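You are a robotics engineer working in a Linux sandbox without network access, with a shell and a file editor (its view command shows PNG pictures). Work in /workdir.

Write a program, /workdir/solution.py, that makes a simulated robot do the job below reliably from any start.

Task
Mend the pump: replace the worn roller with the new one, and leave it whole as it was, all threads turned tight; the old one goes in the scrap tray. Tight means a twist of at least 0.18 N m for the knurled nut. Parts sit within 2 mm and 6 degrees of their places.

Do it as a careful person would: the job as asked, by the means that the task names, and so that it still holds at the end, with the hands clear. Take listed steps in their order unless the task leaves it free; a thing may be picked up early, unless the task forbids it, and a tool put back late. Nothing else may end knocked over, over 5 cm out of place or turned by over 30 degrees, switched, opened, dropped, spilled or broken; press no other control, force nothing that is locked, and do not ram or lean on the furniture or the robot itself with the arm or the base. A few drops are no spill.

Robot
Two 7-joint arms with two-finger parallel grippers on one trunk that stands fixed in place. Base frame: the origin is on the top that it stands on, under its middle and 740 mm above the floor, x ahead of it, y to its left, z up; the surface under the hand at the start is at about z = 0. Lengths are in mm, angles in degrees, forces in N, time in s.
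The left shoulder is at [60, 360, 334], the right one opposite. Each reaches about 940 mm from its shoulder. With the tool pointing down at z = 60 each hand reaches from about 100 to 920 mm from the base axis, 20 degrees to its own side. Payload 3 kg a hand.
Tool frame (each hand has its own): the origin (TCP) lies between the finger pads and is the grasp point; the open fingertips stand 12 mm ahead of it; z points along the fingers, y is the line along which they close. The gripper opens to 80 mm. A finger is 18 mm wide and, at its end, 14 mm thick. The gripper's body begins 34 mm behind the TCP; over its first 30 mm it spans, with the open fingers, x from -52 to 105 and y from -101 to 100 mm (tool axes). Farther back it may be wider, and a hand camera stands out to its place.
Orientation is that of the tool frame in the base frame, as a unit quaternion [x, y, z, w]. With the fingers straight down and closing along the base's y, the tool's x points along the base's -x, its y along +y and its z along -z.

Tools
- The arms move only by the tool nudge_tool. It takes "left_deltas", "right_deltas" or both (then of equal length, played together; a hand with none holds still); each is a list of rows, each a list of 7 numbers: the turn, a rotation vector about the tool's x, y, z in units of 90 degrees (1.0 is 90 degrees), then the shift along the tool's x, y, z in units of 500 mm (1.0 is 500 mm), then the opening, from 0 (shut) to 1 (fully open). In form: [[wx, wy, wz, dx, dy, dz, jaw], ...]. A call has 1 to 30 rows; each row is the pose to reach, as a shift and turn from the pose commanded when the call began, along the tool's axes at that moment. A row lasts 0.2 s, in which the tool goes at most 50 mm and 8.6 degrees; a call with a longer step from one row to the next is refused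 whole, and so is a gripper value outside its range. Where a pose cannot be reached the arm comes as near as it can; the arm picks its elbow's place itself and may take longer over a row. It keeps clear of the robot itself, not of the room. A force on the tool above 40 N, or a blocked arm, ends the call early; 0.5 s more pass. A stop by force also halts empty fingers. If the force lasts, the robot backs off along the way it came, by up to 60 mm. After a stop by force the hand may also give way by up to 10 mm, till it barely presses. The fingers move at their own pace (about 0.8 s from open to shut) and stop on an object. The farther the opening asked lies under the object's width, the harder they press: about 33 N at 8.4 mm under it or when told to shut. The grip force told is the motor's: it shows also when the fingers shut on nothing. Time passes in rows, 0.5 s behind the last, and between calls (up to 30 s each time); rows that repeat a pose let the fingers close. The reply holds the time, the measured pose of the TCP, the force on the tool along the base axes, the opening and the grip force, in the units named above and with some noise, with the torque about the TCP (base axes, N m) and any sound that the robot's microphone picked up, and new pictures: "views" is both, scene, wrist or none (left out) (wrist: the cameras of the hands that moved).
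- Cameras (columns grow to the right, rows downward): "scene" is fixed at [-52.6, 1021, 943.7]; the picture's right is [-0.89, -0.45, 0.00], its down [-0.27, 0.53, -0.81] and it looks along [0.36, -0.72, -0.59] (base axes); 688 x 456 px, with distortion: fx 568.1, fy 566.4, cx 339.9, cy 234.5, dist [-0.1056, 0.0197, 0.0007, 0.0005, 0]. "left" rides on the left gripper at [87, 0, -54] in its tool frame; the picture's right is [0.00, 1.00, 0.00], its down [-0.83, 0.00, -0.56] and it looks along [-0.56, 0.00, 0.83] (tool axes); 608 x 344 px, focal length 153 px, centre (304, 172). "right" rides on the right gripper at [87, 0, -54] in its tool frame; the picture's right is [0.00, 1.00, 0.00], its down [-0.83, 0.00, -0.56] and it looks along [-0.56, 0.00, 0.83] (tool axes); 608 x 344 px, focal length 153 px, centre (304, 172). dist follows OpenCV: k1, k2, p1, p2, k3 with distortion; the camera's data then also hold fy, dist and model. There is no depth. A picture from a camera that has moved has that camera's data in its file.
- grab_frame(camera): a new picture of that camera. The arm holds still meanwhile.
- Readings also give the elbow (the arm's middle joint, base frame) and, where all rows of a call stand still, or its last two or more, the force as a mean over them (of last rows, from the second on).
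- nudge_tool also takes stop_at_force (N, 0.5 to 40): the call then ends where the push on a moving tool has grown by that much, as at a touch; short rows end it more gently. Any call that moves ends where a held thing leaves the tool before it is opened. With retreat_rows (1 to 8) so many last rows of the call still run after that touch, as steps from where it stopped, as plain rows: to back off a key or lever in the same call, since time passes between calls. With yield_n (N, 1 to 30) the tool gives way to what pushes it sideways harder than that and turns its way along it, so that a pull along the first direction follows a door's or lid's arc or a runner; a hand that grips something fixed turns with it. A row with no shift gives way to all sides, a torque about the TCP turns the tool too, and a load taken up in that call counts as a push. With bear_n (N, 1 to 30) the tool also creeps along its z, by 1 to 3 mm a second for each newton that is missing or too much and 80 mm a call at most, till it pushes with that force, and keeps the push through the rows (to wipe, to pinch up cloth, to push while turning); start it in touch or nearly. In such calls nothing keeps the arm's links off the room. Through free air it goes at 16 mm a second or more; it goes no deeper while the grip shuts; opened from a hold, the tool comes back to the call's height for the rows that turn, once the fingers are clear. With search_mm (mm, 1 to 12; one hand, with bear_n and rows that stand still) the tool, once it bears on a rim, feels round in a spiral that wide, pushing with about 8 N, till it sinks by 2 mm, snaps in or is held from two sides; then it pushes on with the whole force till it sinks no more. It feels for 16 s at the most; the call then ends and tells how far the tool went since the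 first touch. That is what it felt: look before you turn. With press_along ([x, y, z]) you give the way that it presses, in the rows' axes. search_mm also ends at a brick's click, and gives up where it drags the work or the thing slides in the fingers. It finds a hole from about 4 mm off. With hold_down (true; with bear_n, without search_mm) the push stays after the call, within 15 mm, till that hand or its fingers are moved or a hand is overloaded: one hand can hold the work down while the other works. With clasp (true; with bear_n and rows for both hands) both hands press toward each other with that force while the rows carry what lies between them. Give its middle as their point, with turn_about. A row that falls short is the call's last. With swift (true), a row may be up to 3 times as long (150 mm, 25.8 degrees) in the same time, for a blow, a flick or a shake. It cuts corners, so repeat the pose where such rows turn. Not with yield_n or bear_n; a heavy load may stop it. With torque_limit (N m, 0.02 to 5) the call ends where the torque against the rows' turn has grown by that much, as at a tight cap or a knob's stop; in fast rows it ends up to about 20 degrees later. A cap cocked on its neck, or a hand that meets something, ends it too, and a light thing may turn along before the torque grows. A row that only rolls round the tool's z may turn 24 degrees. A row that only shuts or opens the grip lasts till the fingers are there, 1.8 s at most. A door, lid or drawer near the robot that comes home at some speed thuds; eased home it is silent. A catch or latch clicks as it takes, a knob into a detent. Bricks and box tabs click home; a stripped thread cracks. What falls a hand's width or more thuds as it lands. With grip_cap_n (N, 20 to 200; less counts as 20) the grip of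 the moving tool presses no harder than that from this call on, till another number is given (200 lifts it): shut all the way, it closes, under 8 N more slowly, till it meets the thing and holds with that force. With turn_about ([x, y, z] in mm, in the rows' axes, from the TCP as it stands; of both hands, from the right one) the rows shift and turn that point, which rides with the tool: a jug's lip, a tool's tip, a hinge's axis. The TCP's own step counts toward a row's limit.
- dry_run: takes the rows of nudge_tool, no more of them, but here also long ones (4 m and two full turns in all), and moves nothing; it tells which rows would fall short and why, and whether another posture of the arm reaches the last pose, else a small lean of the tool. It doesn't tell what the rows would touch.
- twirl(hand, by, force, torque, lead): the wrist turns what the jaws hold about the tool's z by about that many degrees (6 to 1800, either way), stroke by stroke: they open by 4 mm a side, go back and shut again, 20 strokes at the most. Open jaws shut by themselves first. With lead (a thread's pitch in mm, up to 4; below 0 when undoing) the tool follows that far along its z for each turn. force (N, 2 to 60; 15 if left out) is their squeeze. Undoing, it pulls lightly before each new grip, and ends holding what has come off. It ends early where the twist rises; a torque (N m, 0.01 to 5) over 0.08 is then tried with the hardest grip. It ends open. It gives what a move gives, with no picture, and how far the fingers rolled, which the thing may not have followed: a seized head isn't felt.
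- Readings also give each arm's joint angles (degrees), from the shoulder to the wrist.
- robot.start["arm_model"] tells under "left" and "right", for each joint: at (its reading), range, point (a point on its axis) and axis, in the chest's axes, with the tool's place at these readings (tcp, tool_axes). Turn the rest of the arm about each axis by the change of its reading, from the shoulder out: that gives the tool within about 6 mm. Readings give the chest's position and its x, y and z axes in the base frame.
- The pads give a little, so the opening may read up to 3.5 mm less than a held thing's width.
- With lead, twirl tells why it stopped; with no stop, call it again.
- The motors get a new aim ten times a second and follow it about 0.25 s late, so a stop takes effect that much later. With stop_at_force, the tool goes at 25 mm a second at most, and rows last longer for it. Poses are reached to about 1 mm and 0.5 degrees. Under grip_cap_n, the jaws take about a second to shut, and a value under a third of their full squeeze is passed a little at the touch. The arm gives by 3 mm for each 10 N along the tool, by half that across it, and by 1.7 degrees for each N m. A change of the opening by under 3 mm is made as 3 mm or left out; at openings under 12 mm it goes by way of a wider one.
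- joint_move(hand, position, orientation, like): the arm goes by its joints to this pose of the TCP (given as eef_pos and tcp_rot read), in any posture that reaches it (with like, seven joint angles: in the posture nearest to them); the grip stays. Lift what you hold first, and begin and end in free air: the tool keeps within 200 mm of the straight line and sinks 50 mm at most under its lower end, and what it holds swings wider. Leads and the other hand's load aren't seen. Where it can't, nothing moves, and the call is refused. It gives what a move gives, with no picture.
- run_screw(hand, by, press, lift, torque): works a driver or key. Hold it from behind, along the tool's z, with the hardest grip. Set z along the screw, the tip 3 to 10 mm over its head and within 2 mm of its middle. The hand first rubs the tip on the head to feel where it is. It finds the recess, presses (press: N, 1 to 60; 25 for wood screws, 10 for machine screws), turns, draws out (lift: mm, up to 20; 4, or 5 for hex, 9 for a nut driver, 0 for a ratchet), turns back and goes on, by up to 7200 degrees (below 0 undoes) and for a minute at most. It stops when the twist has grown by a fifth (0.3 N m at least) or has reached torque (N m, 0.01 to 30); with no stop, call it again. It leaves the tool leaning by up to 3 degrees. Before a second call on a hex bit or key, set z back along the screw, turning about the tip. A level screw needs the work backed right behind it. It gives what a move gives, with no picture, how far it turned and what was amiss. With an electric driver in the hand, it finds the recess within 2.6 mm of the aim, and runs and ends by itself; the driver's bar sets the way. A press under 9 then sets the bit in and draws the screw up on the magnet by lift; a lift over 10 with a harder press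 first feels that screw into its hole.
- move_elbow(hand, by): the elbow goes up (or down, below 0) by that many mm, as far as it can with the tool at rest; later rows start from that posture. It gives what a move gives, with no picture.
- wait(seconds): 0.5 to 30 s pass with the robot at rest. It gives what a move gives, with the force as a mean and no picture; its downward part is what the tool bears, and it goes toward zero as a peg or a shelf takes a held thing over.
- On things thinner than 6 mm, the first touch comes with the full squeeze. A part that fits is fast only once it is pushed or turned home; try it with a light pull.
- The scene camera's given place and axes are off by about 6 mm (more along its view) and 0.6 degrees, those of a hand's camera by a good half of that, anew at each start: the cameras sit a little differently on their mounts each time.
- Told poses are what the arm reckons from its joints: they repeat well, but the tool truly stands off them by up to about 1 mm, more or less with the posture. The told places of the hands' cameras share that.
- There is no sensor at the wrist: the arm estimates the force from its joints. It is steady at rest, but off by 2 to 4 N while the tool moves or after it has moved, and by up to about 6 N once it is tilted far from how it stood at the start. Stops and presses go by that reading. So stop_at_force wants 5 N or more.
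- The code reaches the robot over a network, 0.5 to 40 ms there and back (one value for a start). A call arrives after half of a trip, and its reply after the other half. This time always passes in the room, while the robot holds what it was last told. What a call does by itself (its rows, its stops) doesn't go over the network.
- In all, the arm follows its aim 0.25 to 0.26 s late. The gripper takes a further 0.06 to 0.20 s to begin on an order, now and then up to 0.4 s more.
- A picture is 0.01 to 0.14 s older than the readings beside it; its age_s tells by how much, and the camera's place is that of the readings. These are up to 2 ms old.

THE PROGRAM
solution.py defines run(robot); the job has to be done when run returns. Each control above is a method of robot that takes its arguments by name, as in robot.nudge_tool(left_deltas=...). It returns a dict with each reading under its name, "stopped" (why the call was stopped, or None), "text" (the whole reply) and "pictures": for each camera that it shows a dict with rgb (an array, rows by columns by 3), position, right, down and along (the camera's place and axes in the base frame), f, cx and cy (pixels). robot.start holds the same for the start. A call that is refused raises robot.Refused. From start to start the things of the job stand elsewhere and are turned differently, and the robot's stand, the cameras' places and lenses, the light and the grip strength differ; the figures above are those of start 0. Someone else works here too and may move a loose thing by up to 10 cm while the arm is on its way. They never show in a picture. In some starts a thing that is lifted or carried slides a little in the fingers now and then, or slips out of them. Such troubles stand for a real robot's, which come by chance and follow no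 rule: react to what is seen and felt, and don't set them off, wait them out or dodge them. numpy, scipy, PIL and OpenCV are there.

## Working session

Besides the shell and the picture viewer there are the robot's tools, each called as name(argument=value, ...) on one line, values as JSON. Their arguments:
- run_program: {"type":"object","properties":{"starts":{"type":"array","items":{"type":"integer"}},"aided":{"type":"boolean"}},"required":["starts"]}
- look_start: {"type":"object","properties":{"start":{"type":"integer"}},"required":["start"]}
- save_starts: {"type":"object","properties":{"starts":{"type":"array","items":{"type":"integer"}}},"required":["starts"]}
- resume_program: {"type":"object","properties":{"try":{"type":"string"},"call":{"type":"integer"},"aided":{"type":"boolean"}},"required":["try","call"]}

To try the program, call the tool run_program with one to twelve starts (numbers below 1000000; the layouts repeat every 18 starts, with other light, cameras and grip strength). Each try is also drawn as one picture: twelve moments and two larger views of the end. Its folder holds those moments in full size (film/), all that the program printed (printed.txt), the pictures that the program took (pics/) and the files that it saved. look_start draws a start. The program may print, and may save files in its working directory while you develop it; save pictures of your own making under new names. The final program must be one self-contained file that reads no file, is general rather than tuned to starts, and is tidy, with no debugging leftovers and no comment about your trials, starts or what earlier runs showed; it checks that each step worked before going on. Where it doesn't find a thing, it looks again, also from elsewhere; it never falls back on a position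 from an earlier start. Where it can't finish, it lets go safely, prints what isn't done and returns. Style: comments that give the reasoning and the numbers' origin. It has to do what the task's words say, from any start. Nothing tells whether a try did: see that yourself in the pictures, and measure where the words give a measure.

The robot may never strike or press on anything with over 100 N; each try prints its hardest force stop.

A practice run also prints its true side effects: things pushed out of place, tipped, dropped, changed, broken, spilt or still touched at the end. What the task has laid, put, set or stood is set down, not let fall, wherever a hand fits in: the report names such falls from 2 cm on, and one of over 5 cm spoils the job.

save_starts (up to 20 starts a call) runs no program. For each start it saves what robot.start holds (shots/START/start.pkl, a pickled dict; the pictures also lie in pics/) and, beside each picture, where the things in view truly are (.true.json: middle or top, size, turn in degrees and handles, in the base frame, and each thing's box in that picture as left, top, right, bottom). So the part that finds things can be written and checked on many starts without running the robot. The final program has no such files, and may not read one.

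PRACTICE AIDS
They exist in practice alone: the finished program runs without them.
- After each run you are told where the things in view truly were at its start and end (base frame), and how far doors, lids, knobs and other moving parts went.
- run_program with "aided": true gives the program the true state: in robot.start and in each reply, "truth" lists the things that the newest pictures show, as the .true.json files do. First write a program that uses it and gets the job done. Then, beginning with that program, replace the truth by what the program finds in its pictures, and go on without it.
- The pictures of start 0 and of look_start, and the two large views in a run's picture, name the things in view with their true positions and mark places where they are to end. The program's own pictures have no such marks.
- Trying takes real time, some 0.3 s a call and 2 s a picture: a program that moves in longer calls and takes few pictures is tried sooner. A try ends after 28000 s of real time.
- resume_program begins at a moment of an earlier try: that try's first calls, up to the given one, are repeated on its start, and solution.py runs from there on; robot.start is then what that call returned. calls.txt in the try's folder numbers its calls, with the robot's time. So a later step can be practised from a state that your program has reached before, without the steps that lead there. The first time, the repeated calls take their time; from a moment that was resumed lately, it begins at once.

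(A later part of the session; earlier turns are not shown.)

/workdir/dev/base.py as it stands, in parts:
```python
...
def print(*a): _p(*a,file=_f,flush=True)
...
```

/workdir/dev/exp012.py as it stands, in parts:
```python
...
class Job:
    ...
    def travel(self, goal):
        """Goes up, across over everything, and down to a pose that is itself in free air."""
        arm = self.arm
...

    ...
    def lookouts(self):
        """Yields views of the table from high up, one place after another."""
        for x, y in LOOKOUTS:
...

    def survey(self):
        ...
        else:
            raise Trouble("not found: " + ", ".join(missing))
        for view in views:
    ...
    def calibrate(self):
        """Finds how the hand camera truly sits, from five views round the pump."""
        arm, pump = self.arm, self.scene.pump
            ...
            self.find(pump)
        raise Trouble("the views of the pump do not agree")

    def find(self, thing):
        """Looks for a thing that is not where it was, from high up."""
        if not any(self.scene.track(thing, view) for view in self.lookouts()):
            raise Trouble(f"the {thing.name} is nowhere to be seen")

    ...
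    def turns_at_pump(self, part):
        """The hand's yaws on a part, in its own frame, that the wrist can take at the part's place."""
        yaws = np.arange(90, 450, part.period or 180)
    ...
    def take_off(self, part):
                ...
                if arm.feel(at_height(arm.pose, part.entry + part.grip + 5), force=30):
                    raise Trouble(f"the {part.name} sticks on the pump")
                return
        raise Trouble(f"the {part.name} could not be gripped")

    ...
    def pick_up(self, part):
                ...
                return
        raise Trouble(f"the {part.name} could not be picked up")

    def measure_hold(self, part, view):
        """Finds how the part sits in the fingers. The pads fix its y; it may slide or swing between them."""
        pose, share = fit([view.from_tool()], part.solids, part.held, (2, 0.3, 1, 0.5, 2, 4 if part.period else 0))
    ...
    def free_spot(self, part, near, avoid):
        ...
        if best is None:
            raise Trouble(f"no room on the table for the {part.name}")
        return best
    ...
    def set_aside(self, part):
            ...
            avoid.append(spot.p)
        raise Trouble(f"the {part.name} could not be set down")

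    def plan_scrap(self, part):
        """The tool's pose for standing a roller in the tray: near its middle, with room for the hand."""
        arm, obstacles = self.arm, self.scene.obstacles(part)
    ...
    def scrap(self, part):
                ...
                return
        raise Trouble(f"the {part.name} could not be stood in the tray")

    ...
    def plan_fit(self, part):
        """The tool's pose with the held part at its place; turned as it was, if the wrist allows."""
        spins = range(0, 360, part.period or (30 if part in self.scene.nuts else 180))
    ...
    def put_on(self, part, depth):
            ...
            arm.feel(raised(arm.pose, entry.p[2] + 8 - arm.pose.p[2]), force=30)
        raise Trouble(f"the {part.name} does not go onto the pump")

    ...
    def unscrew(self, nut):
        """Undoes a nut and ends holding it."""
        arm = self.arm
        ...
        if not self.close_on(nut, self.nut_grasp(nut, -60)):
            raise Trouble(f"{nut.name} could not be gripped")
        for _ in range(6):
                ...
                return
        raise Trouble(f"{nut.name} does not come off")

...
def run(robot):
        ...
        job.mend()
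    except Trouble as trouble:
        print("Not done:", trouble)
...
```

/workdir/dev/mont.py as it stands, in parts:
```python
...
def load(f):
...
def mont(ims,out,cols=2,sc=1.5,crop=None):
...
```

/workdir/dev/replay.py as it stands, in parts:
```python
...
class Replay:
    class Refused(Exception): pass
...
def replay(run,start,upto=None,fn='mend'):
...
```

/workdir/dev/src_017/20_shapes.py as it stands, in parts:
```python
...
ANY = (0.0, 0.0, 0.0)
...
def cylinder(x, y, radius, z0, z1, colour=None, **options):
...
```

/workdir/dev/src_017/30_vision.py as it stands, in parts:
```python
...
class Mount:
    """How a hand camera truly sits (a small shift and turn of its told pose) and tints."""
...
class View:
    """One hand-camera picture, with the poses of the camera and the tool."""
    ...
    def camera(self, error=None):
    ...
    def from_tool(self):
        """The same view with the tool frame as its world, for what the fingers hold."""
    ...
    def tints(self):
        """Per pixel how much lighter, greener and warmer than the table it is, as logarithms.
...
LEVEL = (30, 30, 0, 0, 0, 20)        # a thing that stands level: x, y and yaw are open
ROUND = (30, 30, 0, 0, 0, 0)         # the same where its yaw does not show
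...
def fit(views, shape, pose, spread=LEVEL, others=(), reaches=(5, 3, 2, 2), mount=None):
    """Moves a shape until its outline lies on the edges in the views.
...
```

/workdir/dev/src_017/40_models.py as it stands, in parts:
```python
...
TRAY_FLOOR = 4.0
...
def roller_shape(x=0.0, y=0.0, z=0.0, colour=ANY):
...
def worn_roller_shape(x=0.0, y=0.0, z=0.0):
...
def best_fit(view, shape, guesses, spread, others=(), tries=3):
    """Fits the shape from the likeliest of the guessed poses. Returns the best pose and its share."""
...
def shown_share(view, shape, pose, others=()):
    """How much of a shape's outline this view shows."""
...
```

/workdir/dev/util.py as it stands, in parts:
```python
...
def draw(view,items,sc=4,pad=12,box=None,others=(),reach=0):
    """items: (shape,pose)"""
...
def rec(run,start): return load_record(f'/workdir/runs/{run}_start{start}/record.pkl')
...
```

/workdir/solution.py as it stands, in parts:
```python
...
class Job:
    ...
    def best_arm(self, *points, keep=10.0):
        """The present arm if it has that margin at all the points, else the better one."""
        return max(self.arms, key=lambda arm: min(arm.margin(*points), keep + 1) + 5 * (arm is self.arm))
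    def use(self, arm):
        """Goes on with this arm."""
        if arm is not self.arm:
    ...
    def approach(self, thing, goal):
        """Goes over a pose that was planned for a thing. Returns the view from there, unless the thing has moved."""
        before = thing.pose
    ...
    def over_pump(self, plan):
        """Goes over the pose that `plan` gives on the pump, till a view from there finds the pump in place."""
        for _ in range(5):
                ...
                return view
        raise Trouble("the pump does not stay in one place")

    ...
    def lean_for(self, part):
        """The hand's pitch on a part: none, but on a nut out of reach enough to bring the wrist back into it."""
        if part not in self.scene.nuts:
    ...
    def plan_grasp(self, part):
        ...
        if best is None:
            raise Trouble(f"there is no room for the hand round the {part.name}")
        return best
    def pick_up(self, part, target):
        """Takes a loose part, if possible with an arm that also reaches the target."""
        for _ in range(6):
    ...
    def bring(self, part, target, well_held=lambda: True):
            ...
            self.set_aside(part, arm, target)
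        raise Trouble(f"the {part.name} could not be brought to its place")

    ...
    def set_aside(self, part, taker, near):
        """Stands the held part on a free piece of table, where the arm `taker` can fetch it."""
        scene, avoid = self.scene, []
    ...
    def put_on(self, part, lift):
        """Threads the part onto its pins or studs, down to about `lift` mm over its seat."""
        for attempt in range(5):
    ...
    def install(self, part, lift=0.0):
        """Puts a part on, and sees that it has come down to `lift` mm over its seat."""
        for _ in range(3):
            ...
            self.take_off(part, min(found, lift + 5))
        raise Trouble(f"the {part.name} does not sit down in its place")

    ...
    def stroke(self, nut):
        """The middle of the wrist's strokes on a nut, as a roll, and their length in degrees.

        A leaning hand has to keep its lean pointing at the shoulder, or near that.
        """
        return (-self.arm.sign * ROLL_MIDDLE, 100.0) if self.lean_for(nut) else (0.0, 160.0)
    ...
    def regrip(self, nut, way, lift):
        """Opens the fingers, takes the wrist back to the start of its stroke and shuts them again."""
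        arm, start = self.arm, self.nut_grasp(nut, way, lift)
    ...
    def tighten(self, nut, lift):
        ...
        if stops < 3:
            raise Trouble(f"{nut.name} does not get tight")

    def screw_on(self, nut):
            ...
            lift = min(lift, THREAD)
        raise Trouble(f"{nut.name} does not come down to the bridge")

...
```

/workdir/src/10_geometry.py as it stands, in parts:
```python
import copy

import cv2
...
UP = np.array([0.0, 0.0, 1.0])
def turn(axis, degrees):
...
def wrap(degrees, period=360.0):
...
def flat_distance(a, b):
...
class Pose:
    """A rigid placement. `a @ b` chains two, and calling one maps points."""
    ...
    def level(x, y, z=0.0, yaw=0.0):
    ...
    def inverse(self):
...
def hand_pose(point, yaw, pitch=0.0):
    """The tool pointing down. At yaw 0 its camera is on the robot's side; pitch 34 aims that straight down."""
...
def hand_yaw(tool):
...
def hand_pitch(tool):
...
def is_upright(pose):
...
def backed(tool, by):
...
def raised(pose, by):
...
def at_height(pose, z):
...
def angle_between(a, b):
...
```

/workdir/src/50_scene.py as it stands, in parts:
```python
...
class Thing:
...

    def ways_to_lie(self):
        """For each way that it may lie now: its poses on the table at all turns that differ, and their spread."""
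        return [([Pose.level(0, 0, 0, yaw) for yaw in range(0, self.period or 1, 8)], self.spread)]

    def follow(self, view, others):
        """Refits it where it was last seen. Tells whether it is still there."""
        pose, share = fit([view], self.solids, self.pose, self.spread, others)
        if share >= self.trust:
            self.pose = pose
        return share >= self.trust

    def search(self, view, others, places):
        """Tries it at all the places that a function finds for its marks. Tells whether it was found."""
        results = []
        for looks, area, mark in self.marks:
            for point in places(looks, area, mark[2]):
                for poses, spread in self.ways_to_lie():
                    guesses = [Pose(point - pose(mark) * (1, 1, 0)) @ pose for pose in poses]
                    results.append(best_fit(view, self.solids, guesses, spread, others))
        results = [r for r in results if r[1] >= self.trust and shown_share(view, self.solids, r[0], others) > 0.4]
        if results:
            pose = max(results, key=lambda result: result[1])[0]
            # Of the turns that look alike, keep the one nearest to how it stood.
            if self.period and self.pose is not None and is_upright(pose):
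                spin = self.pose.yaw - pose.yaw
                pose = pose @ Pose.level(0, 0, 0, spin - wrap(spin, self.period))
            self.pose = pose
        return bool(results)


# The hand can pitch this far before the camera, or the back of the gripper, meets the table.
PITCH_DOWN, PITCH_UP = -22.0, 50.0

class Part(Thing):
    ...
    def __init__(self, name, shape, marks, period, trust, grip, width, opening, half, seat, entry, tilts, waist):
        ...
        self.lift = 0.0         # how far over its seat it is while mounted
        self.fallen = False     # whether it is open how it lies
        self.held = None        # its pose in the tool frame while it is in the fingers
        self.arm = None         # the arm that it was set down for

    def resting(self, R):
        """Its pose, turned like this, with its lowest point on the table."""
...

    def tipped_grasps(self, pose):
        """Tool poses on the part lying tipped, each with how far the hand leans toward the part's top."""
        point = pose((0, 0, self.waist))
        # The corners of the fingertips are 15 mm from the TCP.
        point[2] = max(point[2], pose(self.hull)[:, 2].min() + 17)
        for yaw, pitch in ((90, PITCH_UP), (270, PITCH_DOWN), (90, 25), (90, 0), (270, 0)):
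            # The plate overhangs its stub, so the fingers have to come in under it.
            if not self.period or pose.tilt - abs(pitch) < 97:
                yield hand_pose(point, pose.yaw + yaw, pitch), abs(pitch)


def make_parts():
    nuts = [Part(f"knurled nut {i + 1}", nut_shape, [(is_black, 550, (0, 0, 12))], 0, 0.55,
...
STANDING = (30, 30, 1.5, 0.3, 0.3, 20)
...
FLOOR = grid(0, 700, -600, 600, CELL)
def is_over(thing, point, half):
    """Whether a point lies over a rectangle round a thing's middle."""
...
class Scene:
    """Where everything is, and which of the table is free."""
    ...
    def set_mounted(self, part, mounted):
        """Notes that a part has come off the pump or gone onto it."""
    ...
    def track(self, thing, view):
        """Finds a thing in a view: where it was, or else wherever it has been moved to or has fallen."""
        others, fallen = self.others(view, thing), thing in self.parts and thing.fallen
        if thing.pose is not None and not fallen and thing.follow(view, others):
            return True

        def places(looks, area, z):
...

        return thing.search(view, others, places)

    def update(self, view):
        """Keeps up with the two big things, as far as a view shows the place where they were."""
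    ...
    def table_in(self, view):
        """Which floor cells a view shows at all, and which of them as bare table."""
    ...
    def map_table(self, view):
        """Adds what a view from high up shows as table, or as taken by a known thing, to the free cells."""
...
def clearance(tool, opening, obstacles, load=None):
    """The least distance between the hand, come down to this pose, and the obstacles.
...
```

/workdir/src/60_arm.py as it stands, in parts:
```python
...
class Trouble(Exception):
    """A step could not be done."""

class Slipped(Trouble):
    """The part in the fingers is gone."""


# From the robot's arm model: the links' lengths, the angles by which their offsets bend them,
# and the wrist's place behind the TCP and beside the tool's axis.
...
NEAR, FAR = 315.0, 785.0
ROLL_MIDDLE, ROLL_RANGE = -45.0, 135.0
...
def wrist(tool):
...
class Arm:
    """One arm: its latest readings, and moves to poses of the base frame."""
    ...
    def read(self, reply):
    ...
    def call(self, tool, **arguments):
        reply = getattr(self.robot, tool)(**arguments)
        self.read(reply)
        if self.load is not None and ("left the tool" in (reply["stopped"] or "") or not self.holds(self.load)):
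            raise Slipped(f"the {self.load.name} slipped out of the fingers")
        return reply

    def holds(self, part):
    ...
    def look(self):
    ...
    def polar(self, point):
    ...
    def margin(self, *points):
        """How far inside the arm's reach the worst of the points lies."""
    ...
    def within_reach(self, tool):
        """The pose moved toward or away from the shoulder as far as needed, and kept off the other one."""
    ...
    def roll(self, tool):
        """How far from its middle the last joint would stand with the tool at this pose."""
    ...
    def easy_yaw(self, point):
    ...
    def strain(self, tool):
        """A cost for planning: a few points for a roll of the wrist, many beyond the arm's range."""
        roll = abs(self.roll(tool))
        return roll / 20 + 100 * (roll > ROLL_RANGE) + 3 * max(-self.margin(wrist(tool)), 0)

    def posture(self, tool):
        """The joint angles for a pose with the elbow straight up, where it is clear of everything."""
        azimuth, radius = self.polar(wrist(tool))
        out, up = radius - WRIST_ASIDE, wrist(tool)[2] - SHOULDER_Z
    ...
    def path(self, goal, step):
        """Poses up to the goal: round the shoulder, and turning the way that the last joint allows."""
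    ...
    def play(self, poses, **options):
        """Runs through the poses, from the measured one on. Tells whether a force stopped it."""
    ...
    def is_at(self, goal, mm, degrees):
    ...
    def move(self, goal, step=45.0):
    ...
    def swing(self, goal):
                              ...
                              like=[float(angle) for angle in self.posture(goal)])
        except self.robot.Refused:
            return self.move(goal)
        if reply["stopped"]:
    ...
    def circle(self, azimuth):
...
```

```bash
cd /workdir && python3 - <<'E'
p='/workdir/src/50_scene.py'; s=open(p).read()
a=s.index('    def follow(self, view, others):'); b=s.index('# The hand can pitch this far')
s=s[:a]+'''    def follow(self, view, others):
        """Refits it where it was last seen. Returns the share of its outline found there, or 0 if it is gone."""
        pose, share = fit([view], self.solids, self.pose, self.spread if is_upright(self.pose) else LEVEL, others)
        if share < self.trust:
            return 0.0
        self.pose = pose
        return share

    def search(self, view, others, places, least):
        """Tries it at the places that a function finds for its marks. Tells whether it fits one by that share."""
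        results = []
        for looks, area, mark in self.marks:
            for point in places(looks, area, mark[2]):
                for poses, spread in self.ways_to_lie():
                    guesses = [Pose(point - pose(mark) * (1, 1, 0)) @ pose for pose in poses]
                    results.append(best_fit(view, self.solids, guesses, spread, others))
        results = [r for r in results if r[1] >= least and shown_share(view, self.solids, r[0], others) > 0.4]
        if results:
            pose = max(results, key=lambda result: result[1])[0]
            # Of the turns that look alike, keep the one nearest to how it stood.
            if self.period and self.pose is not None and is_upright(pose):
                spin = self.pose.yaw - pose.yaw
                pose = pose @ Pose.level(0, 0, 0, spin - wrap(spin, self.period))
            self.pose = pose
        return bool(results)


'''+s[b:]
s=s.replace('''        self.arm = None         # the arm that it was set down for
''','')
s=s.replace('''        self.fallen = False     # whether it is open how it lies
''','''        self.fallen = False     # whether it may lie tipped
''')
a=s.index('    def tipped_grasps('); b=s.index('def make_parts')
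s=s[:a]+'''    def tipped_grasps(self, pose):
        """Tool poses on the part lying tipped, each with how far the hand can then turn it toward upright."""
        point = pose((0, 0, self.waist))
        # The corners of the fingertips are 15 mm from the TCP.
        point[2] = max(point[2], pose(self.hull)[:, 2].min() + 17)
        return ([(hand_pose(point, pose.yaw + 90, pitch), pitch - PITCH_DOWN) for pitch in (PITCH_UP, 25, 0)]
                + [(hand_pose(point, pose.yaw - 90, pitch), PITCH_UP - pitch) for pitch in (PITCH_DOWN, 0)])


'''+s[b:]
s=s.replace('''        if thing.pose is not None and not fallen and thing.follow(view, others):
            return True
''','''        share = 0.0 if thing.pose is None else thing.follow(view, others)
        if share and not fallen:
            return True
''')
s=s.replace('''        return thing.search(view, others, places)
''','''        return thing.search(view, others, places, max(thing.trust, share + 0.04)) or share > 0
''')
open(p,'w').write(s)

p='/workdir/src/60_arm.py'; s=open(p).read()
s=s.replace('''        roll = abs(self.roll(tool))
        return roll / 20 + 100 * (roll > ROLL_RANGE) + 3 * max(-self.margin(wrist(tool)), 0)
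''','''        roll = abs(self.roll(tool))
        # The sixth joint ends at 0, and pointing the tool back at the shoulder takes from it.
        inward = -np.degrees(np.arcsin(tool.R[:, 2] @ turn("z", self.polar(tool.p)[0])[:, 0]))
        beyond = max(-self.margin(wrist(tool)), 0) + max(inward - self.posture(tool)[5], 0)
        return roll / 20 + 100 * (roll > ROLL_RANGE) + 3 * beyond
''')
s=s.replace('''class Slipped(Trouble):
    """The part in the fingers is gone."""''','''class Lost(Trouble):
    """A part has slipped out of the fingers, or is not where they shut."""''')
s=s.replace('raise Slipped(','raise Lost(')
open(p,'w').write(s)
E
python3 - <<'E'
import pickle
d=pickle.load(open('/workdir/shots/0/start.pkl','rb'))
m=d['arm_model']['left']
print(m.keys() if isinstance(m,dict) else type(m))
for j in m['joints'] if isinstance(m,dict) and 'joints' in m else []: print(j['range'])
E
cat > src/70_job.py <<'E'


# ------------------------------------------------------------------- the job

HOVER = 180.0       # a part hangs up to 25 mm under the TCP, and the nuts' tops are at 135
CARRY = 215.0       # a move by the joints may sink by 50
HIGH = 330.0        # the leaflet is 265 tall
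TIGHT = 0.25        # N m; 0.18 is asked for, and the fingers slip on the knurl at about 0.35
THREAD, PITCH = 6.0, 1.0    # mm from a nut's seat to the end of its thread, and for each turn
# Places to look down from, for the left arm; the right one takes their mirror images.
LOOKOUTS = ((420, 200), (420, -130), (330, 40), (430, 420), (300, -250))


class Job:
    def __init__(self, robot):
        self.arms = [Arm(robot, "left"), Arm(robot, "right")]
        self.arm = self.arms[0]
        self.scene = Scene()

    # -------------------------------------------------------- getting about

    def rise(self, height):
        arm = self.arm
        if arm.pose.p[2] < HOVER - 20:
            arm.move(at_height(arm.pose, HOVER), step=25)
        if arm.pose.p[2] < height - 5:
            arm.move(arm.within_reach(at_height(arm.pose, height)))

    def travel(self, goal):
        """Goes up, across over everything, and down to a pose that is itself in free air."""
        arm = self.arm
        if flat_distance(arm.pose.p, goal.p) > 30 or angle_between(arm.pose, goal) > 20:
            obstacles = self.scene.obstacles()
            tall = obstacles[obstacles[:, 2] > 140]
            clear = all(clearance(at_height(tool, CARRY - 20), arm.opening, tall, arm.load) > 20
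                        for tool in arm.path(goal, 30)[:-1])
            height = CARRY if clear else HIGH
            self.rise(height)
            arm.swing(arm.within_reach(at_height(goal, max(goal.p[2], height))))
        if not arm.is_at(goal, 3, 1.5):
            arm.move(goal, step=30)

    def park(self):
        self.rise(HIGH)
        self.arm.park(self.scene.pump.pose.p)

    def best_arm(self, *points, keep=10.0):
        """The present arm if it has that margin at all the points, else the better one."""
        return max(self.arms, key=lambda arm: min(arm.margin(*points), keep + 1) + 5 * (arm is self.arm))

    def serves(self, arm, point):
        """Whether an arm reaches a point, or comes about as near to it as the other one does."""
        return arm.margin(point) > min(max(other.margin(point) for other in self.arms), -9) - 5

    def use(self, arm):
        """Goes on with this arm."""
        if arm is not self.arm:
            self.park()
            self.arm = arm
            arm.circle(0)
            self.scene.map_table(next(self.lookouts()))
        if not arm.mount.known:
            self.calibrate()

    # ------------------------------------------------------------ looking

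    def observe(self):
        view = self.arm.look()
        return view, self.scene.update(view)

    def lookouts(self):
        """Yields views of the table from high up, one place after another."""
        for x, y in LOOKOUTS:
            self.rise(HIGH)
            self.arm.swing(hand_pose((x, y * self.arm.sign, HIGH), 0, 34))
            view = self.arm.look()
            view.tints()
            self.scene.update(view)
            yield view

    def survey(self):
        """Finds pump, tray and new roller, maps the free table from at least three places, and picks an arm."""
        scene, idle = self.scene, self.arms[1]
        idle.circle(75 * idle.sign)
        views = []
        for view in self.lookouts():
            views.append(view)
            scene.track(scene.new, view)
            missing = [thing.name for thing in (scene.pump, scene.tray, scene.new) if thing.pose is None]
            if len(views) >= 3 and not missing:
                break
        else:
            raise Trouble("not found: " + ", ".join(missing))
        for view in views:
            scene.map_table(view)
        places = [self.place_of(nut).p for nut in scene.nuts]
        arm = self.best_arm(*places, scene.new.pose.p, scene.tray.pose.p, keep=60)
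        self.use(arm if arm.margin(*places) > 20 else self.best_arm(scene.pump.pose.p, keep=200))
        for arm in self.arms:
            if arm is not self.arm:
                arm.park(scene.pump.pose.p)

    def calibrate(self):
        """Finds how the hand camera truly sits, from five views round the pump."""
        arm, pump = self.arm, self.scene.pump
        for _ in range(3):
            views = []
            for z, spin in ((260, 90), (170, 90), (170, 30), (170, -30), (170, -90)):
                point = arm.within_reach(hand_pose(pump.pose.p + z * UP, 0)).p
                self.travel(hand_pose(point, arm.easy_yaw(point) + spin))
                views.append(self.observe()[0])
            pose, share = fit(views, pump.solids, at_height(pump.pose, 0), STANDING, (), (8, 6, 4, 3, 2, 2), arm.mount)
            if share > 0.7:
                pump.pose, arm.mount.known = pose, True
                return
            arm.mount.error[:] = 0
            self.find(pump)
        raise Trouble("the views of the pump do not agree")

    def find(self, thing):
        """Looks for a thing that is not where it was, from high up."""
        if not any(self.scene.track(thing, view) for view in self.lookouts()):
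            raise Trouble(f"the {thing.name} is nowhere to be seen")

    def approach(self, thing, goal):
        """Goes over a pose that was planned for a thing. Returns the view from there, unless the thing has moved."""
        before = thing.pose
        self.travel(at_height(goal, HOVER))
        view, seen = self.observe()
        if thing not in seen and not self.scene.track(thing, view):
            self.find(thing)
        elif is_near(thing.pose, before):
            return view
        return None

    def over_pump(self, plan):
        """Goes over the pose that `plan` gives on the pump, till a view from there finds the pump in place."""
        for _ in range(5):
            view = self.approach(self.scene.pump, plan())
            if view:
                return view
        raise Trouble("the pump does not stay in one place")

    def lift_of(self, part):
        """How far over its seat a part is, as a view from above shows it; infinite if it is not there."""
        scene = self.scene
        view = self.over_pump(lambda: self.arm.pose)
        scene.set_mounted(part, False)
        others = [(scene.pump.solids, scene.pump.pose)]
        scene.set_mounted(part, True)
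        guesses = [raised(self.place_of(part), z) for z in (0, 3, 6)]
        pose, share = best_fit(view, part.solids, guesses, (0.2, 0.2, 10, 0, 0, 0), others)
        return pose.p[2] - self.place_of(part).p[2] if share >= part.trust else np.inf

    def recover(self, part):
        """Finds a part that has got away: back on its pins or studs, or wherever it has fallen."""
        arm, scene = self.arm, self.scene
        part.held = part.pose = None
        arm.set_fingers(part.opening)
        arm.call("wait", seconds=3)     # it bounces and rolls
        self.rise(HOVER)
        scene.set_mounted(part, flat_distance(arm.pose.p, self.place_of(part).p) < 20)
        part.lift = self.lift_of(part) if part.mounted else np.inf
        part.fallen = part.lift > THREAD + 5
        if part.fallen:
            scene.set_mounted(part, False)
            if not scene.track(part, self.observe()[0]):
                self.find(part)

    # ------------------------------------------------------- taking hold

    def place_of(self, part):
        return self.scene.pump.pose @ part.seat

    def lean_for(self, arm, part):
        """The hand's pitch on a part: none, but on a nut out of reach enough to bring the wrist back into it."""
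        if part not in self.scene.nuts:
            return 0.0
        radius = arm.polar(self.place_of(part).p)[1]
        excess = radius - np.clip(radius, NEAR, FAR)
        # Each degree moves the wrist by 2.3 mm at the ends of a stroke; from 15 on the camera would meet the pump.
        return 0.0 if abs(excess) < 5 else float(-np.sign(excess) * np.clip(abs(excess) / 2.3, 5, 15))

    def turns_at_pump(self, arm, part):
        """The hand's yaws on a part, in its own frame, that the wrist can take at the part's place."""
        yaws = np.arange(90, 450, part.period or 180)
        rolls = [abs(arm.roll(self.place_of(part) @ part.grasp(yaw))) for yaw in yaws]
        return [yaw for roll, yaw in sorted(zip(rolls, yaws)) if roll < ROLL_RANGE]

    def close_on(self, part, grasp):
        """Comes in round a part along the fingers and shuts them. Tells whether it is held."""
        arm = self.arm
        start = backed(grasp, -grasp.inverse()(arm.pose.p)[2])
        arm.settle(start)
        if not arm.feel(grasp) and arm.is_at(grasp, 5, 3):
            arm.settle(grasp)
            arm.set_fingers(0)
            if arm.holds(part):
                return True
            arm.set_fingers(part.opening)
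        arm.move(start, step=15)
        return False

    def note_held(self, part, pose):
        """Notes that the part, which lay at this pose, is now in the middle between the pads."""
        held = self.arm.pose.inverse() @ pose
        held.p[1] -= held((0, 0, part.grip))[1]
        self.arm.load, part.held, part.fallen = part, held, not is_upright(pose)
        self.scene.set_mounted(part, False)

    def take_off(self, part, target):
        """Takes a part off its pins or studs, if possible with an arm that also reaches the target."""
        point = self.place_of(part).p
        arm = self.best_arm(point, target, keep=5)
        self.use(arm if arm.margin(point) > 0 else self.best_arm(point))
        if part in self.scene.nuts:
            return self.unscrew(part)
        arm = self.arm
        for _ in range(2):
            arm.set_fingers(part.opening)
            yaw = self.turns_at_pump(arm, part)[0]
            self.over_pump(lambda: self.place_of(part) @ part.grasp(yaw))
            place = raised(self.place_of(part), part.lift)
            if self.close_on(part, place @ part.grasp(yaw)):
                self.note_held(part, place)
                if arm.feel(at_height(arm.pose, part.entry + part.grip + 5), force=30):
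                    raise Trouble(f"the {part.name} sticks on the pump")
                return
        raise Lost(f"the {part.name} could not be gripped")

    def plan_grasp(self, arm, part, pose, obstacles):
        """An arm's best grasp on a loose part, and its merit: up to 20 for room, less strain and extra handling."""
        if is_upright(pose):
            fitting, lean = self.turns_at_pump(arm, part), self.lean_for(arm, part)
            options = [(pose @ part.grasp(yaw, pitch), 50 * (pitch != lean) + 30 * (part.period and yaw not in fitting))
                       for pitch in (lean, 15, -15, 30) for yaw in np.arange(90, 450, part.period or 15)]
        else:
            options = [(tool, PITCH_UP - PITCH_DOWN - gain) for tool, gain in part.tipped_grasps(pose)]
        best, most = None, -np.inf
        for tool, cost in sorted(((tool, cost + arm.strain(tool)) for tool, cost in options), key=lambda o: o[1]):
            room = min(clearance(tool, part.opening, obstacles), 20) if 20 - cost > most else 0
            if room > 1 and room - cost > most:
                best, most = tool, room - cost
        return best, most

    def pick_up(self, part, target):
        """Takes a loose part, if possible with an arm that also reaches the target."""
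        def plan(arm):
            return self.plan_grasp(arm, part, part.pose, self.scene.obstacles(part))

        for _ in range(8):
            # Each change of arms, and each handing over by way of the table, is one more chance to lose it.
            self.use(max(self.arms, key=lambda a: plan(a)[1] + 25 * (a is self.arm) + 60 * self.serves(a, target)))
            arm, (grasp, _) = self.arm, plan(self.arm)
            if grasp is None:
                raise Trouble(f"there is no room for the hand round the {part.name}")
            arm.set_fingers(part.opening)
            if not self.approach(part, backed(grasp, 40)):
                continue
            grasp, before = plan(arm)[0], part.pose
            if grasp is None:
                continue
            self.travel(at_height(backed(grasp, 40), HOVER))
            # A last look with the fingertips just short of it.
            if arm.feel(backed(grasp, 40), step=10) or not self.scene.track(part, arm.look()):
                continue
            if is_near(part.pose, before) and self.close_on(part, part.pose @ before.inverse() @ grasp):
                self.note_held(part, part.pose)
                arm.move(raised(arm.pose, 30), step=10)
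                return
        raise Trouble(f"the {part.name} could not be picked up")

    def measure_hold(self, part, view):
        """Finds how the part sits in the fingers. The pads fix its y; it may slide or swing between them."""
        view, spread = view.from_tool(), (2, 0.3, 1, 0.5, 2, 4 if part.period else 0)
        stayed = fit([view], part.solids, part.held, spread)
        slid = best_fit(view, part.solids, [Pose((x, 0, z), turn("y", swing)) @ part.held for x in (-4, 0, 4)
                                            for z in (0, 3, 6, 9) for swing in (-16, -8, 0, 8, 16)], spread)
        pose, share = slid if slid[1] > stayed[1] + 0.1 else stayed
        if share >= part.trust:
            part.held = pose

    def bring(self, part, target, well_held=lambda: True):
        """Gets a part upright into the hand of an arm that reaches the target, by way of the table if need be."""
        for _ in range(7):
            if part.mounted:
                self.take_off(part, target)
            elif part.held is None:
                self.pick_up(part, target)
            arm = self.arm if self.serves(self.arm, target) else self.best_arm(target)
            if arm is self.arm and not part.fallen and well_held():
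                return
            self.set_aside(part, arm, target)
        raise Trouble(f"the {part.name} could not be brought to its place")

    # ------------------------------------------------------ putting down

    def tool_for(self, part, point, spin):
        """The tool's pose with the held part at a point, as upright as the hand's pitch allows.

        The wrist is rolled by `spin` from its middle.
        """
        hold = part.held.inverse()
        excess = hand_pitch(hold) - np.clip(hand_pitch(hold), PITCH_DOWN, PITCH_UP)
        tool = part.resting(hold.R @ turn("y", -excess) @ hold.R.T) @ hold
        return Pose.level(*point, self.arm.easy_yaw(point) + spin - hand_yaw(tool)) @ tool

    def free_spot(self, part, taker, near, avoid):
        """The tool's pose at the nearest place on the table with room to set the part down and to take it again."""
        arm, scene, obstacles = self.arm, self.scene, self.scene.obstacles(part)
        # The wall behind the table, and the shoulders, are given a wide berth.
        points = [p for p in FLOOR[::2, ::2][scene.free[::2, ::2]]
                  if p[0] < 550 and all(flat_distance(p, a.shoulder) > 280 for a in self.arms)
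                  and min(arm.margin(p), taker.margin(p)) > 40 and all(flat_distance(p, a) > 60 for a in avoid)
                  and not is_over(scene.pump, p, (130, 100)) and not is_over(scene.tray, p, (90, 75))]
        best, most = None, -60.0
        for point in sorted(points, key=lambda p: flat_distance(p, near)):
            for spin in (0, 30, -30, 60, -60, 90, -90, 120, -120):
                tool = self.tool_for(part, point, spin)
                room = clearance(tool, part.opening, obstacles, part)
                merit = min(room, 30) - 10 - arm.strain(tool)
                if room > 5 and merit > most:
                    merit = min(merit, self.plan_grasp(taker, part, part.settled(tool @ part.held), obstacles)[1])
                    if merit > 13:
                        return tool
                    if merit > most:
                        best, most = tool, merit
        if best is None:
            raise Trouble(f"no room on the table for the {part.name}")
        return best

    def lay_down(self, part, goal):
        """Lowers the held part until it bears, lets go, and sees where it stands.

        Keeps hold, and tells so, if it does not bear at the expected height.
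        """
        arm = self.arm
        arm.move(at_height(goal, HOVER))
        if arm.feel(raised(goal, 10), step=10) or not arm.feel(raised(goal, -15), step=2, force=6):
            arm.move(raised(arm.pose, 30), step=15)
            return False
        part.pose = part.settled(goal @ part.held)
        self.release(part)
        if not self.scene.track(part, arm.look()):
            self.recover(part)
        return True

    def release(self, part):
        self.arm.set_fingers(part.opening)
        part.held = None
        self.arm.move(raised(self.arm.pose, 35), step=12)

    def set_aside(self, part, taker, near):
        """Stands the held part on a free piece of table, where the arm `taker` can fetch it."""
        scene, avoid = self.scene, []
        for _ in range(6):
            spot = self.free_spot(part, taker, near, avoid)
            point = (spot @ part.held).p * (1, 1, 0)
            self.travel(at_height(spot, HOVER))
            view, _ = self.observe()
            self.measure_hold(part, view)
            spot = self.tool_for(part, point, hand_yaw(spot) - self.arm.easy_yaw(point))
            # Someone may have put something there since the table was mapped.
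            shown, bare = scene.table_in(view)
            under = (np.abs(Pose.level(*point, hand_yaw(spot)).inverse()(FLOOR)[..., :2])
                     < np.add(part.half, (15, 30))).all(2)
            if ((under & shown & ~bare).sum() <= 2 and clearance(spot, part.opening, scene.obstacles(part), part) > 3
                    and self.lay_down(part, spot)):
                return
            avoid.append(point)
        raise Trouble(f"the {part.name} could not be set down")

    def put_by(self, part):
        """Takes a part off the pump and stands it on the table."""
        point = self.place_of(part).p
        self.bring(part, point)
        self.set_aside(part, self.arm, point)

    def plan_scrap(self, part):
        """The tool's pose for standing a roller in the tray: near its middle, with room for the hand."""
        tray, obstacles = self.scene.tray, self.scene.obstacles(part)
        points = tray.pose([(x, y, TRAY_FLOOR) for x in (-20, 0, 20) for y in (-8, 0, 8)])
        return max((self.tool_for(part, point, spin) for point in points for spin in range(-120, 121, 15)),
                   key=lambda tool: min(clearance(tool, part.opening, obstacles), 14) - self.arm.strain(tool) / 2
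                   - flat_distance(tool.p, tray.pose.p) / 10)

    def scrap(self, part):
        """Takes a roller off the pump and stands it in the tray."""
        tray = self.scene.tray
        for _ in range(6):
            self.bring(part, tray.pose.p)
            view = self.approach(tray, self.plan_scrap(part))
            if view:
                self.measure_hold(part, view)
                goal = self.plan_scrap(part)
                self.travel(at_height(goal, HOVER))
                if self.lay_down(part, goal) and is_over(tray, part.pose.p, (55, 40)):
                    return
        raise Trouble(f"the {part.name} could not be stood in the tray")

    # ----------------------------------------------------------- fitting

    def plan_fit(self, part):
        """The tool's pose with the held part at its place; turned as it was, if the wrist allows."""
        place, hold = self.place_of(part), part.held.inverse()
        if part in self.scene.nuts:
            return self.tool_for(part, place.p, self.stroke(part)[0])
        if not part.period:
            # The fingers pass between the two good rollers and the hose only when they close along x.
            return min((place @ Pose.level(0, 0, 0, yaw - hand_yaw(hold)) @ hold for yaw in (90, 270)),
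                       key=self.arm.strain)
        tools = [place @ Pose.level(0, 0, 0, spin) @ hold for spin in range(0, 360, part.period)]
        return tools[0] if abs(self.arm.roll(tools[0])) < ROLL_RANGE + 10 else min(tools, key=self.arm.strain)

    def put_on(self, part, lift):
        """Threads the part onto its pins or studs, down to about `lift` mm over its seat."""
        def well_held():
            return abs(hand_pitch(part.held.inverse()) - self.lean_for(self.arm, part)) < 6

        for attempt in range(7):
            self.bring(part, self.place_of(part).p, well_held)
            arm = self.arm
            self.measure_hold(part, self.over_pump(lambda: self.plan_fit(part)))
            if not well_held():
                continue
            goal = self.plan_fit(part)
            above = raised(goal, part.entry - part.seat.p[2] + 6)
            arm.move(above, step=15)
            arm.settle(above, 0.35)
            arm.feel(raised(goal, -4), step=2)
            if arm.pose.p[2] > goal.p[2] + lift + 2.2 and attempt:
                arm.play([arm.pose] * 3, bear_n=10, search_mm=4)
            if arm.pose.p[2] <= goal.p[2] + lift + 2.2:
                self.release(part)
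                self.scene.set_mounted(part, True)
                return
            arm.feel(at_height(arm.pose, above.p[2] + 2), force=30)
            if attempt % 2:
                self.set_aside(part, arm, goal.p)   # for a fresh grip
        raise Trouble(f"the {part.name} does not go onto the pump")

    def install(self, part, lift=0.0):
        """Puts a part on, and sees that it has come down to `lift` mm over its seat."""
        for _ in range(3):
            self.put_on(part, lift)
            part.lift = min(self.lift_of(part), lift + 5)
            if part.lift < lift + 1.7:
                return
        raise Trouble(f"the {part.name} does not sit down in its place")

    # -------------------------------------------------------------- nuts

    def stroke(self, nut):
        """The middle of the wrist's strokes on a nut, as a roll, and their length in degrees.

        A leaning hand has to keep its lean pointing at the shoulder, or near that.
        """
        return (-self.arm.sign * ROLL_MIDDLE, 100.0) if self.lean_for(self.arm, nut) else (0.0, 160.0)

    def nut_grasp(self, nut, way):
        """The tool's pose at the start of a stroke that way (1 undoes)."""
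        point = self.place_of(nut).p + (nut.grip + np.clip(nut.lift, 0, THREAD)) * UP
        middle, length = self.stroke(nut)
        return hand_pose(point, self.arm.easy_yaw(point) + middle - way * length / 2, self.lean_for(self.arm, nut))

    def grip_nut(self, nut, way):
        for _ in range(2):
            self.arm.set_fingers(nut.opening)
            self.over_pump(lambda: self.nut_grasp(nut, way))
            if self.close_on(nut, self.nut_grasp(nut, way)):
                return
        raise Lost(f"{nut.name} could not be gripped")

    def turn_nut(self, nut, degrees, **options):
        """Turns the gripped nut and counts its travel. Tells whether the turn was stopped."""
        arm, before = self.arm, hand_yaw(self.arm.pose)
        stopped = arm.twist(degrees, self.lean_for(arm, nut), **options)
        nut.lift += PITCH * wrap(hand_yaw(arm.pose) - before) / 360
        return stopped

    def regrip(self, nut, way):
        """Opens the fingers, takes the wrist back to the start of its stroke and shuts them again."""
        arm, start = self.arm, self.nut_grasp(nut, way)
        arm.set_fingers(nut.width + 11)
        if not arm.twist(wrap(hand_yaw(start) - hand_yaw(arm.pose)), self.lean_for(arm, nut)):
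            arm.settle(start, 1.0)
            arm.set_fingers(0)
        if not arm.holds(nut):
            self.grip_nut(nut, way)

    def unscrew(self, nut):
        """Undoes a nut and ends holding it."""
        arm, length, stops = self.arm, self.stroke(nut)[1], 0
        self.grip_nut(nut, 1)
        while nut.lift < 3 * THREAD and stops < 4:
            stops += bool(self.turn_nut(nut, length))
            # A pull of 8 N tells whether it is off, and does not lift the pump.
            if nut.lift > THREAD + 0.3:
                start = arm.pose
                if not arm.feel(raised(start, 6), step=1):
                    self.note_held(nut, Pose(arm.pose.p - nut.grip * UP))
                    arm.feel(raised(start, 16), force=15)
                    return
                arm.play([start] * 2)
            self.regrip(nut, 1)
        raise Trouble(f"{nut.name} does not come off")

    def tighten(self, nut):
        """Runs a nut down and turns it tight."""
        length, stops = self.stroke(nut)[1], 0
        self.grip_nut(nut, -1)
        for _ in range(int(THREAD / PITCH * 360 / length) + 25):
            stopped = self.turn_nut(nut, -length, torque_limit=TIGHT)
            # The arm's own friction can feign a stop, so only three in a row at the seat count.
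            stops = stops + 1 if stopped and nut.lift < 0.2 else 0
            self.regrip(nut, -1)
            if stops == 3:
                # A new grip can turn the nut back a little, so the last turn goes on till the fingers slip.
                self.turn_nut(nut, -80)
                break
        self.release(nut)
        if stops < 3:
            raise Trouble(f"{nut.name} does not get tight")

    def screw_on(self, nut):
        """Puts a nut on its stud, tightens it, and sees that it has come down to the bridge."""
        self.install(nut, THREAD)
        nut.lift = THREAD
        for _ in range(3):
            self.tighten(nut)
            nut.lift = min(self.lift_of(nut), THREAD)
            if nut.lift < 1.2:
                return
        raise Trouble(f"{nut.name} does not come down to the bridge")

    # --------------------------------------------------------- the whole

    def steps(self):
        """The repair as the leaflet shows it: what each step is, its method, and its part."""
        scene = self.scene
        return [*((f"take off the {part.name}", self.put_by, part) for part in (*scene.nuts, scene.bridge, scene.plate)),
                ("scrap the worn roller", self.scrap, scene.worn),
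                *((f"fit the {part.name}", self.install, part) for part in (scene.new, scene.plate, scene.bridge)),
                *((f"tighten the {nut.name}", self.screw_on, nut) for nut in scene.nuts)]

    def persist(self, step, part):
        """Does a step. If its part gets away, it is found again and the step is taken up from there."""
        for _ in range(4):
            try:
                return step(part)
            except Lost:
                self.recover(part)
        raise Trouble(f"the {part.name} keeps getting away")

    def withdraw(self):
        """Sets down what the hand still holds, and takes the hand away from the work."""
        arm = self.arm
        if arm.load is not None:
            with contextlib.suppress(Trouble):
                self.set_aside(arm.load, arm, arm.pose.p)
        with contextlib.suppress(Trouble):
            arm.set_fingers(max(arm.gap + 10, arm.opening) if arm.gap < 70 else arm.opening)
            self.rise(HIGH)
            arm.circle(90 * arm.sign)


def run(robot):
    job = Job(robot)
    steps = job.steps()
    try:
        job.survey()
        while steps:
            job.persist(*steps[0][1:])
            del steps[0]
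    except (Trouble, robot.Refused) as trouble:
        print(f"Stopped: {trouble}. Not done: {'; '.join(step[0] for step in steps)}.")
    job.withdraw()
E
python3 - <<'E'
p='/workdir/src/10_geometry.py'; s=open(p).read()
s=s.replace('import copy\n','import contextlib\nimport copy\n')
s+='''

def is_near(a, b):
    """Whether two sightings of a thing agree, so that what was planned for one still holds."""
    return flat_distance(a.p, b.p) < 8 and angle_between(a, b) < 10
'''
open(p,'w').write(s)
p='/workdir/src/50_scene.py'; s=open(p).read()
s=s.replace('''    def ways_to_lie(self):
        ways = super()''','''    def settled(self, pose):
        """How it comes to lie when it is let go at this pose, touching what is under it."""
        tilt = min((0, *self.tilts), key=lambda tilt: abs(tilt - pose.tilt))
        return Pose.level(*pose.p[:2], pose(self.hull)[:, 2].min(), pose.yaw) @ self.resting(turn("x", -tilt))

    def ways_to_lie(self):
        ways = super()''')
open(p,'w').write(s)
E
./build.sh
```

```text
dict_keys(['at', 'range', 'point', 'axis', 'slides', 'tcp', 'tool_axes'])
1586 solution.py
```

```bash
cd /workdir && python3 - <<'E'
import pickle
d=pickle.load(open('/workdir/shots/0/start.pkl','rb'))
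print(d['arm_model']['left']['range'])
p='/workdir/src/60_arm.py'; s=open(p).read()
s=s.replace('''# From the robot's arm model''','''class Refused(Trouble):
    """The robot would not take an order."""


# From the robot's arm model''')
s=s.replace('''        reply = getattr(self.robot, tool)(**arguments)
''','''        try:
            reply = getattr(self.robot, tool)(**arguments)
        except self.robot.Refused as refusal:
            raise Refused(f"the robot refused {tool}: {refusal}") from refusal
''')
s=s.replace('''        except self.robot.Refused:
            return self.move(goal)''','''        except Refused:
            return self.move(goal)''')
open(p,'w').write(s)
p='/workdir/src/70_job.py'; s=open(p).read()
s=s.replace('''    except (Trouble, robot.Refused) as trouble:''','''    except Trouble as trouble:''')
a=s.index('        if arm.load is not None:\n            with contextlib'); b=s.index('def run(robot)')
s=s[:a]+'''        with contextlib.suppress(Trouble):
            if arm.load is not None:
                self.set_aside(arm.load, arm, arm.pose.p)
        with contextlib.suppress(Trouble):
            if arm.load is not None:
                arm.feel(at_height(arm.pose, 15))
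        with contextlib.suppress(Trouble):
            arm.set_fingers(min(arm.gap + 12, 80))
            self.rise(HIGH)
            arm.circle(90 * arm.sign)


'''+s[b:]
open(p,'w').write(s)
E
cat > /tmp/a.py <<'E'
exec(open('/workdir/dev/replay.py').read())
import re
def views_of(run,s):
    R=rec(run,s); log=open(f'/workdir/runs/{run}_start{s}/log.txt').read()
    mounts={'left':Mount(),'right':Mount()}
    for m in re.finditer(r'= calibrate (left|right) (\[.*?\])',log): mounts[m[1]].error=np.array(eval(m[2])); mounts[m[1]].known=True
    last=R[0][2]; out={}
    for i,(n,k,r) in enumerate(R):
        if n=='grab_frame':
            c=k['camera']; p={**r['pictures'][c]}; p['rgb']=cv2.imdecode(p['rgb'],-1)
            v=View(p,mounts[c],Pose(last[c+'_eef_pos'],Rotation.from_quat(last[c+'_tcp_rot']).as_matrix()),last[c+'_finger_gap']); v.d=p; v.truth=r.get('truth'); v.side=c
            if mounts[c].table_colour is None: v.tints()
            out[i]=v
        elif 'left_eef_pos' in r: last=r
    return R,log,out
if __name__=='__main__':
  ims=[]
  for s in (36,39,40,42,45,47,48,49):
    R,log,V=views_of('017',s)
    for m in re.finditer(r'measure_hold \w+ view(\d+) worn roller grip-point \[(.*?)\].*yaw (\S+)',log):
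        v=V[int(m[1])]; held=hand_pose((0,0,25),float(m[3])).inverse()
        res=[]
        for name,sh in (('RED',worn_roller_shape()),('ANY',[cylinder(0,0,10.3,0,26,ANY,spacing=1.5)]),('full',roller_shape())):
            p,sh_=fit([v.from_tool()],sh,held,(2,.3,1,.5,2,0)); res.append(f'{name} {sh_:.2f} {p((0,0,25))}')
        print(s,m[1],*res); ims.append(draw(v.from_tool(),[(sh,p)],sc=4,pad=10))
    n=0
    for i,v in V.items():
        for t in v.truth or []:
            if t['name']=='worn roller' and t['centre'][2]<20 and np.linalg.norm(v.camera().p-t['centre'])<330 and n<2:
                n+=1; res=[]; P=Pose(np.array(t['centre'])-(0,0,13))
                for name,sh in (('RED',worn_roller_shape()),('ANY',[cylinder(0,0,10.3,0,26,ANY,spacing=1.5)]),('full',roller_shape())):
                    p,sh_=fit([v],sh,P,ROUND); res.append(f'{name} {sh_:.2f} {(p.p-P.p)[:2]}')
                print('   tray',s,i,*res); ims.append(draw(v,[(sh,p)],sc=6,pad=10))
  mont(ims,'/tmp/m.png',8,0.8)
E
cp /tmp/a.py dev/views.py; python3 /tmp/a.py
```

```text
[[-164.0, 164.0], [-99.0, 99.0], [-164.0, 164.0], [6.0, 174.0], [-164.0, 164.0], [-33.0, 179.0], [-209.0, 119.0]]
36 284 RED 0.93 [-1.27 -0.1   0.44] ANY 1.00 [-0.85 -0.05  0.17] full 0.84 [-1.03 -0.18  0.63]
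   tray 36 303 RED 0.06 [-6.55 -0.32] ANY 1.00 [ 0.03 -0.73] full 1.00 [ 0.22 -0.66]
   tray 36 306 RED 0.00 [0. 0.] ANY 1.00 [ 0.21 -1.07] full 0.99 [ 0.33 -1.04]
39 256 RED 0.63 [-1.2  -0.04 -0.15] ANY 1.00 [-1.38 -0.06  0.24] full 0.83 [-1.96 -0.11  0.73]
   tray 39 292 RED 0.00 [0. 0.] ANY 1.00 [-0.02  0.75] full 0.96 [-0.04  0.74]
   tray 39 295 RED 0.13 [ 3.53 -1.37] ANY 0.95 [-0.22  0.57] full 0.96 [-0.28  0.58]
40 250 RED 0.95 [-0.56  0.05 -0.3 ] ANY 0.98 [-0.48  0.18 -0.37] full 0.82 [-1.18  0.17  0.02]
   tray 40 262 RED 0.13 [0.73 1.27] ANY 1.00 [-0.04  0.54] full 0.98 [0.33 0.34]
   tray 40 265 RED 0.00 [-13.48  -1.45] ANY 0.87 [0.25 0.92] full 0.86 [0.7  0.67]
42 253 RED 0.56 [-1.14  0.08 -0.25] ANY 1.00 [-1.31  0.35  0.46] full 0.85 [-1.81  0.39  0.96]
   tray 42 264 RED 0.00 [0. 0.] ANY 0.99 [ 0.87 -0.36] full 0.98 [ 0.49 -0.1 ]
   tray 42 267 RED 0.00 [0. 0.] ANY 0.86 [ 1.29 -0.48] full 0.80 [ 1.29 -0.62]
45 243 RED 1.00 [-1.25  0.08  0.43] ANY 1.00 [-1.05  0.12  0.24] full 0.80 [-1.31  0.09  0.72]
   tray 45 254 RED 0.00 [0. 0.] ANY 0.99 [-0.9  -0.73] full 1.00 [-0.85  0.  ]
   tray 45 257 RED 0.00 [0. 0.] ANY 0.81 [-0.93 -0.96] full 0.87 [-0.87 -0.18]
47 253 RED 0.67 [-0.02  0.05  0.4 ] ANY 0.98 [-0.87  0.28  0.69] full 0.91 [-1.06  0.36  1.14]
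   tray 47 284 RED 0.00 [0. 0.] ANY 0.00 [0. 0.] full 0.00 [0. 0.]
   tray 47 289 RED 0.00 [0. 0.] ANY 0.96 [0.58 0.9 ] full 0.97 [0.3  1.27]
48 250 RED 0.55 [-0.6   0.02  0.  ] ANY 1.00 [-0.56 -0.    0.35] full 0.87 [-1.29 -0.06  0.78]
   tray 48 262 RED 0.00 [0. 0.] ANY 0.99 [-1.16 -1.11] full 0.98 [-1.32 -0.84]
   tray 48 265 RED 0.00 [0. 0.] ANY 1.00 [-1.32 -0.4 ] full 0.79 [-1.26 -0.37]
49 281 RED 0.81 [-0.7  -0.17  0.15] ANY 1.00 [-0.7  -0.23  0.41] full 0.82 [-1.32 -0.17  0.85]
   tray 49 293 RED 0.04 [ 6.81 -9.06] ANY 1.00 [-1.84 -0.56] full 0.99 [-2.35 -0.04]
   tray 49 298 RED 0.00 [0. 0.] ANY 0.00 [0. 0.] full 0.00 [0. 0.]
```

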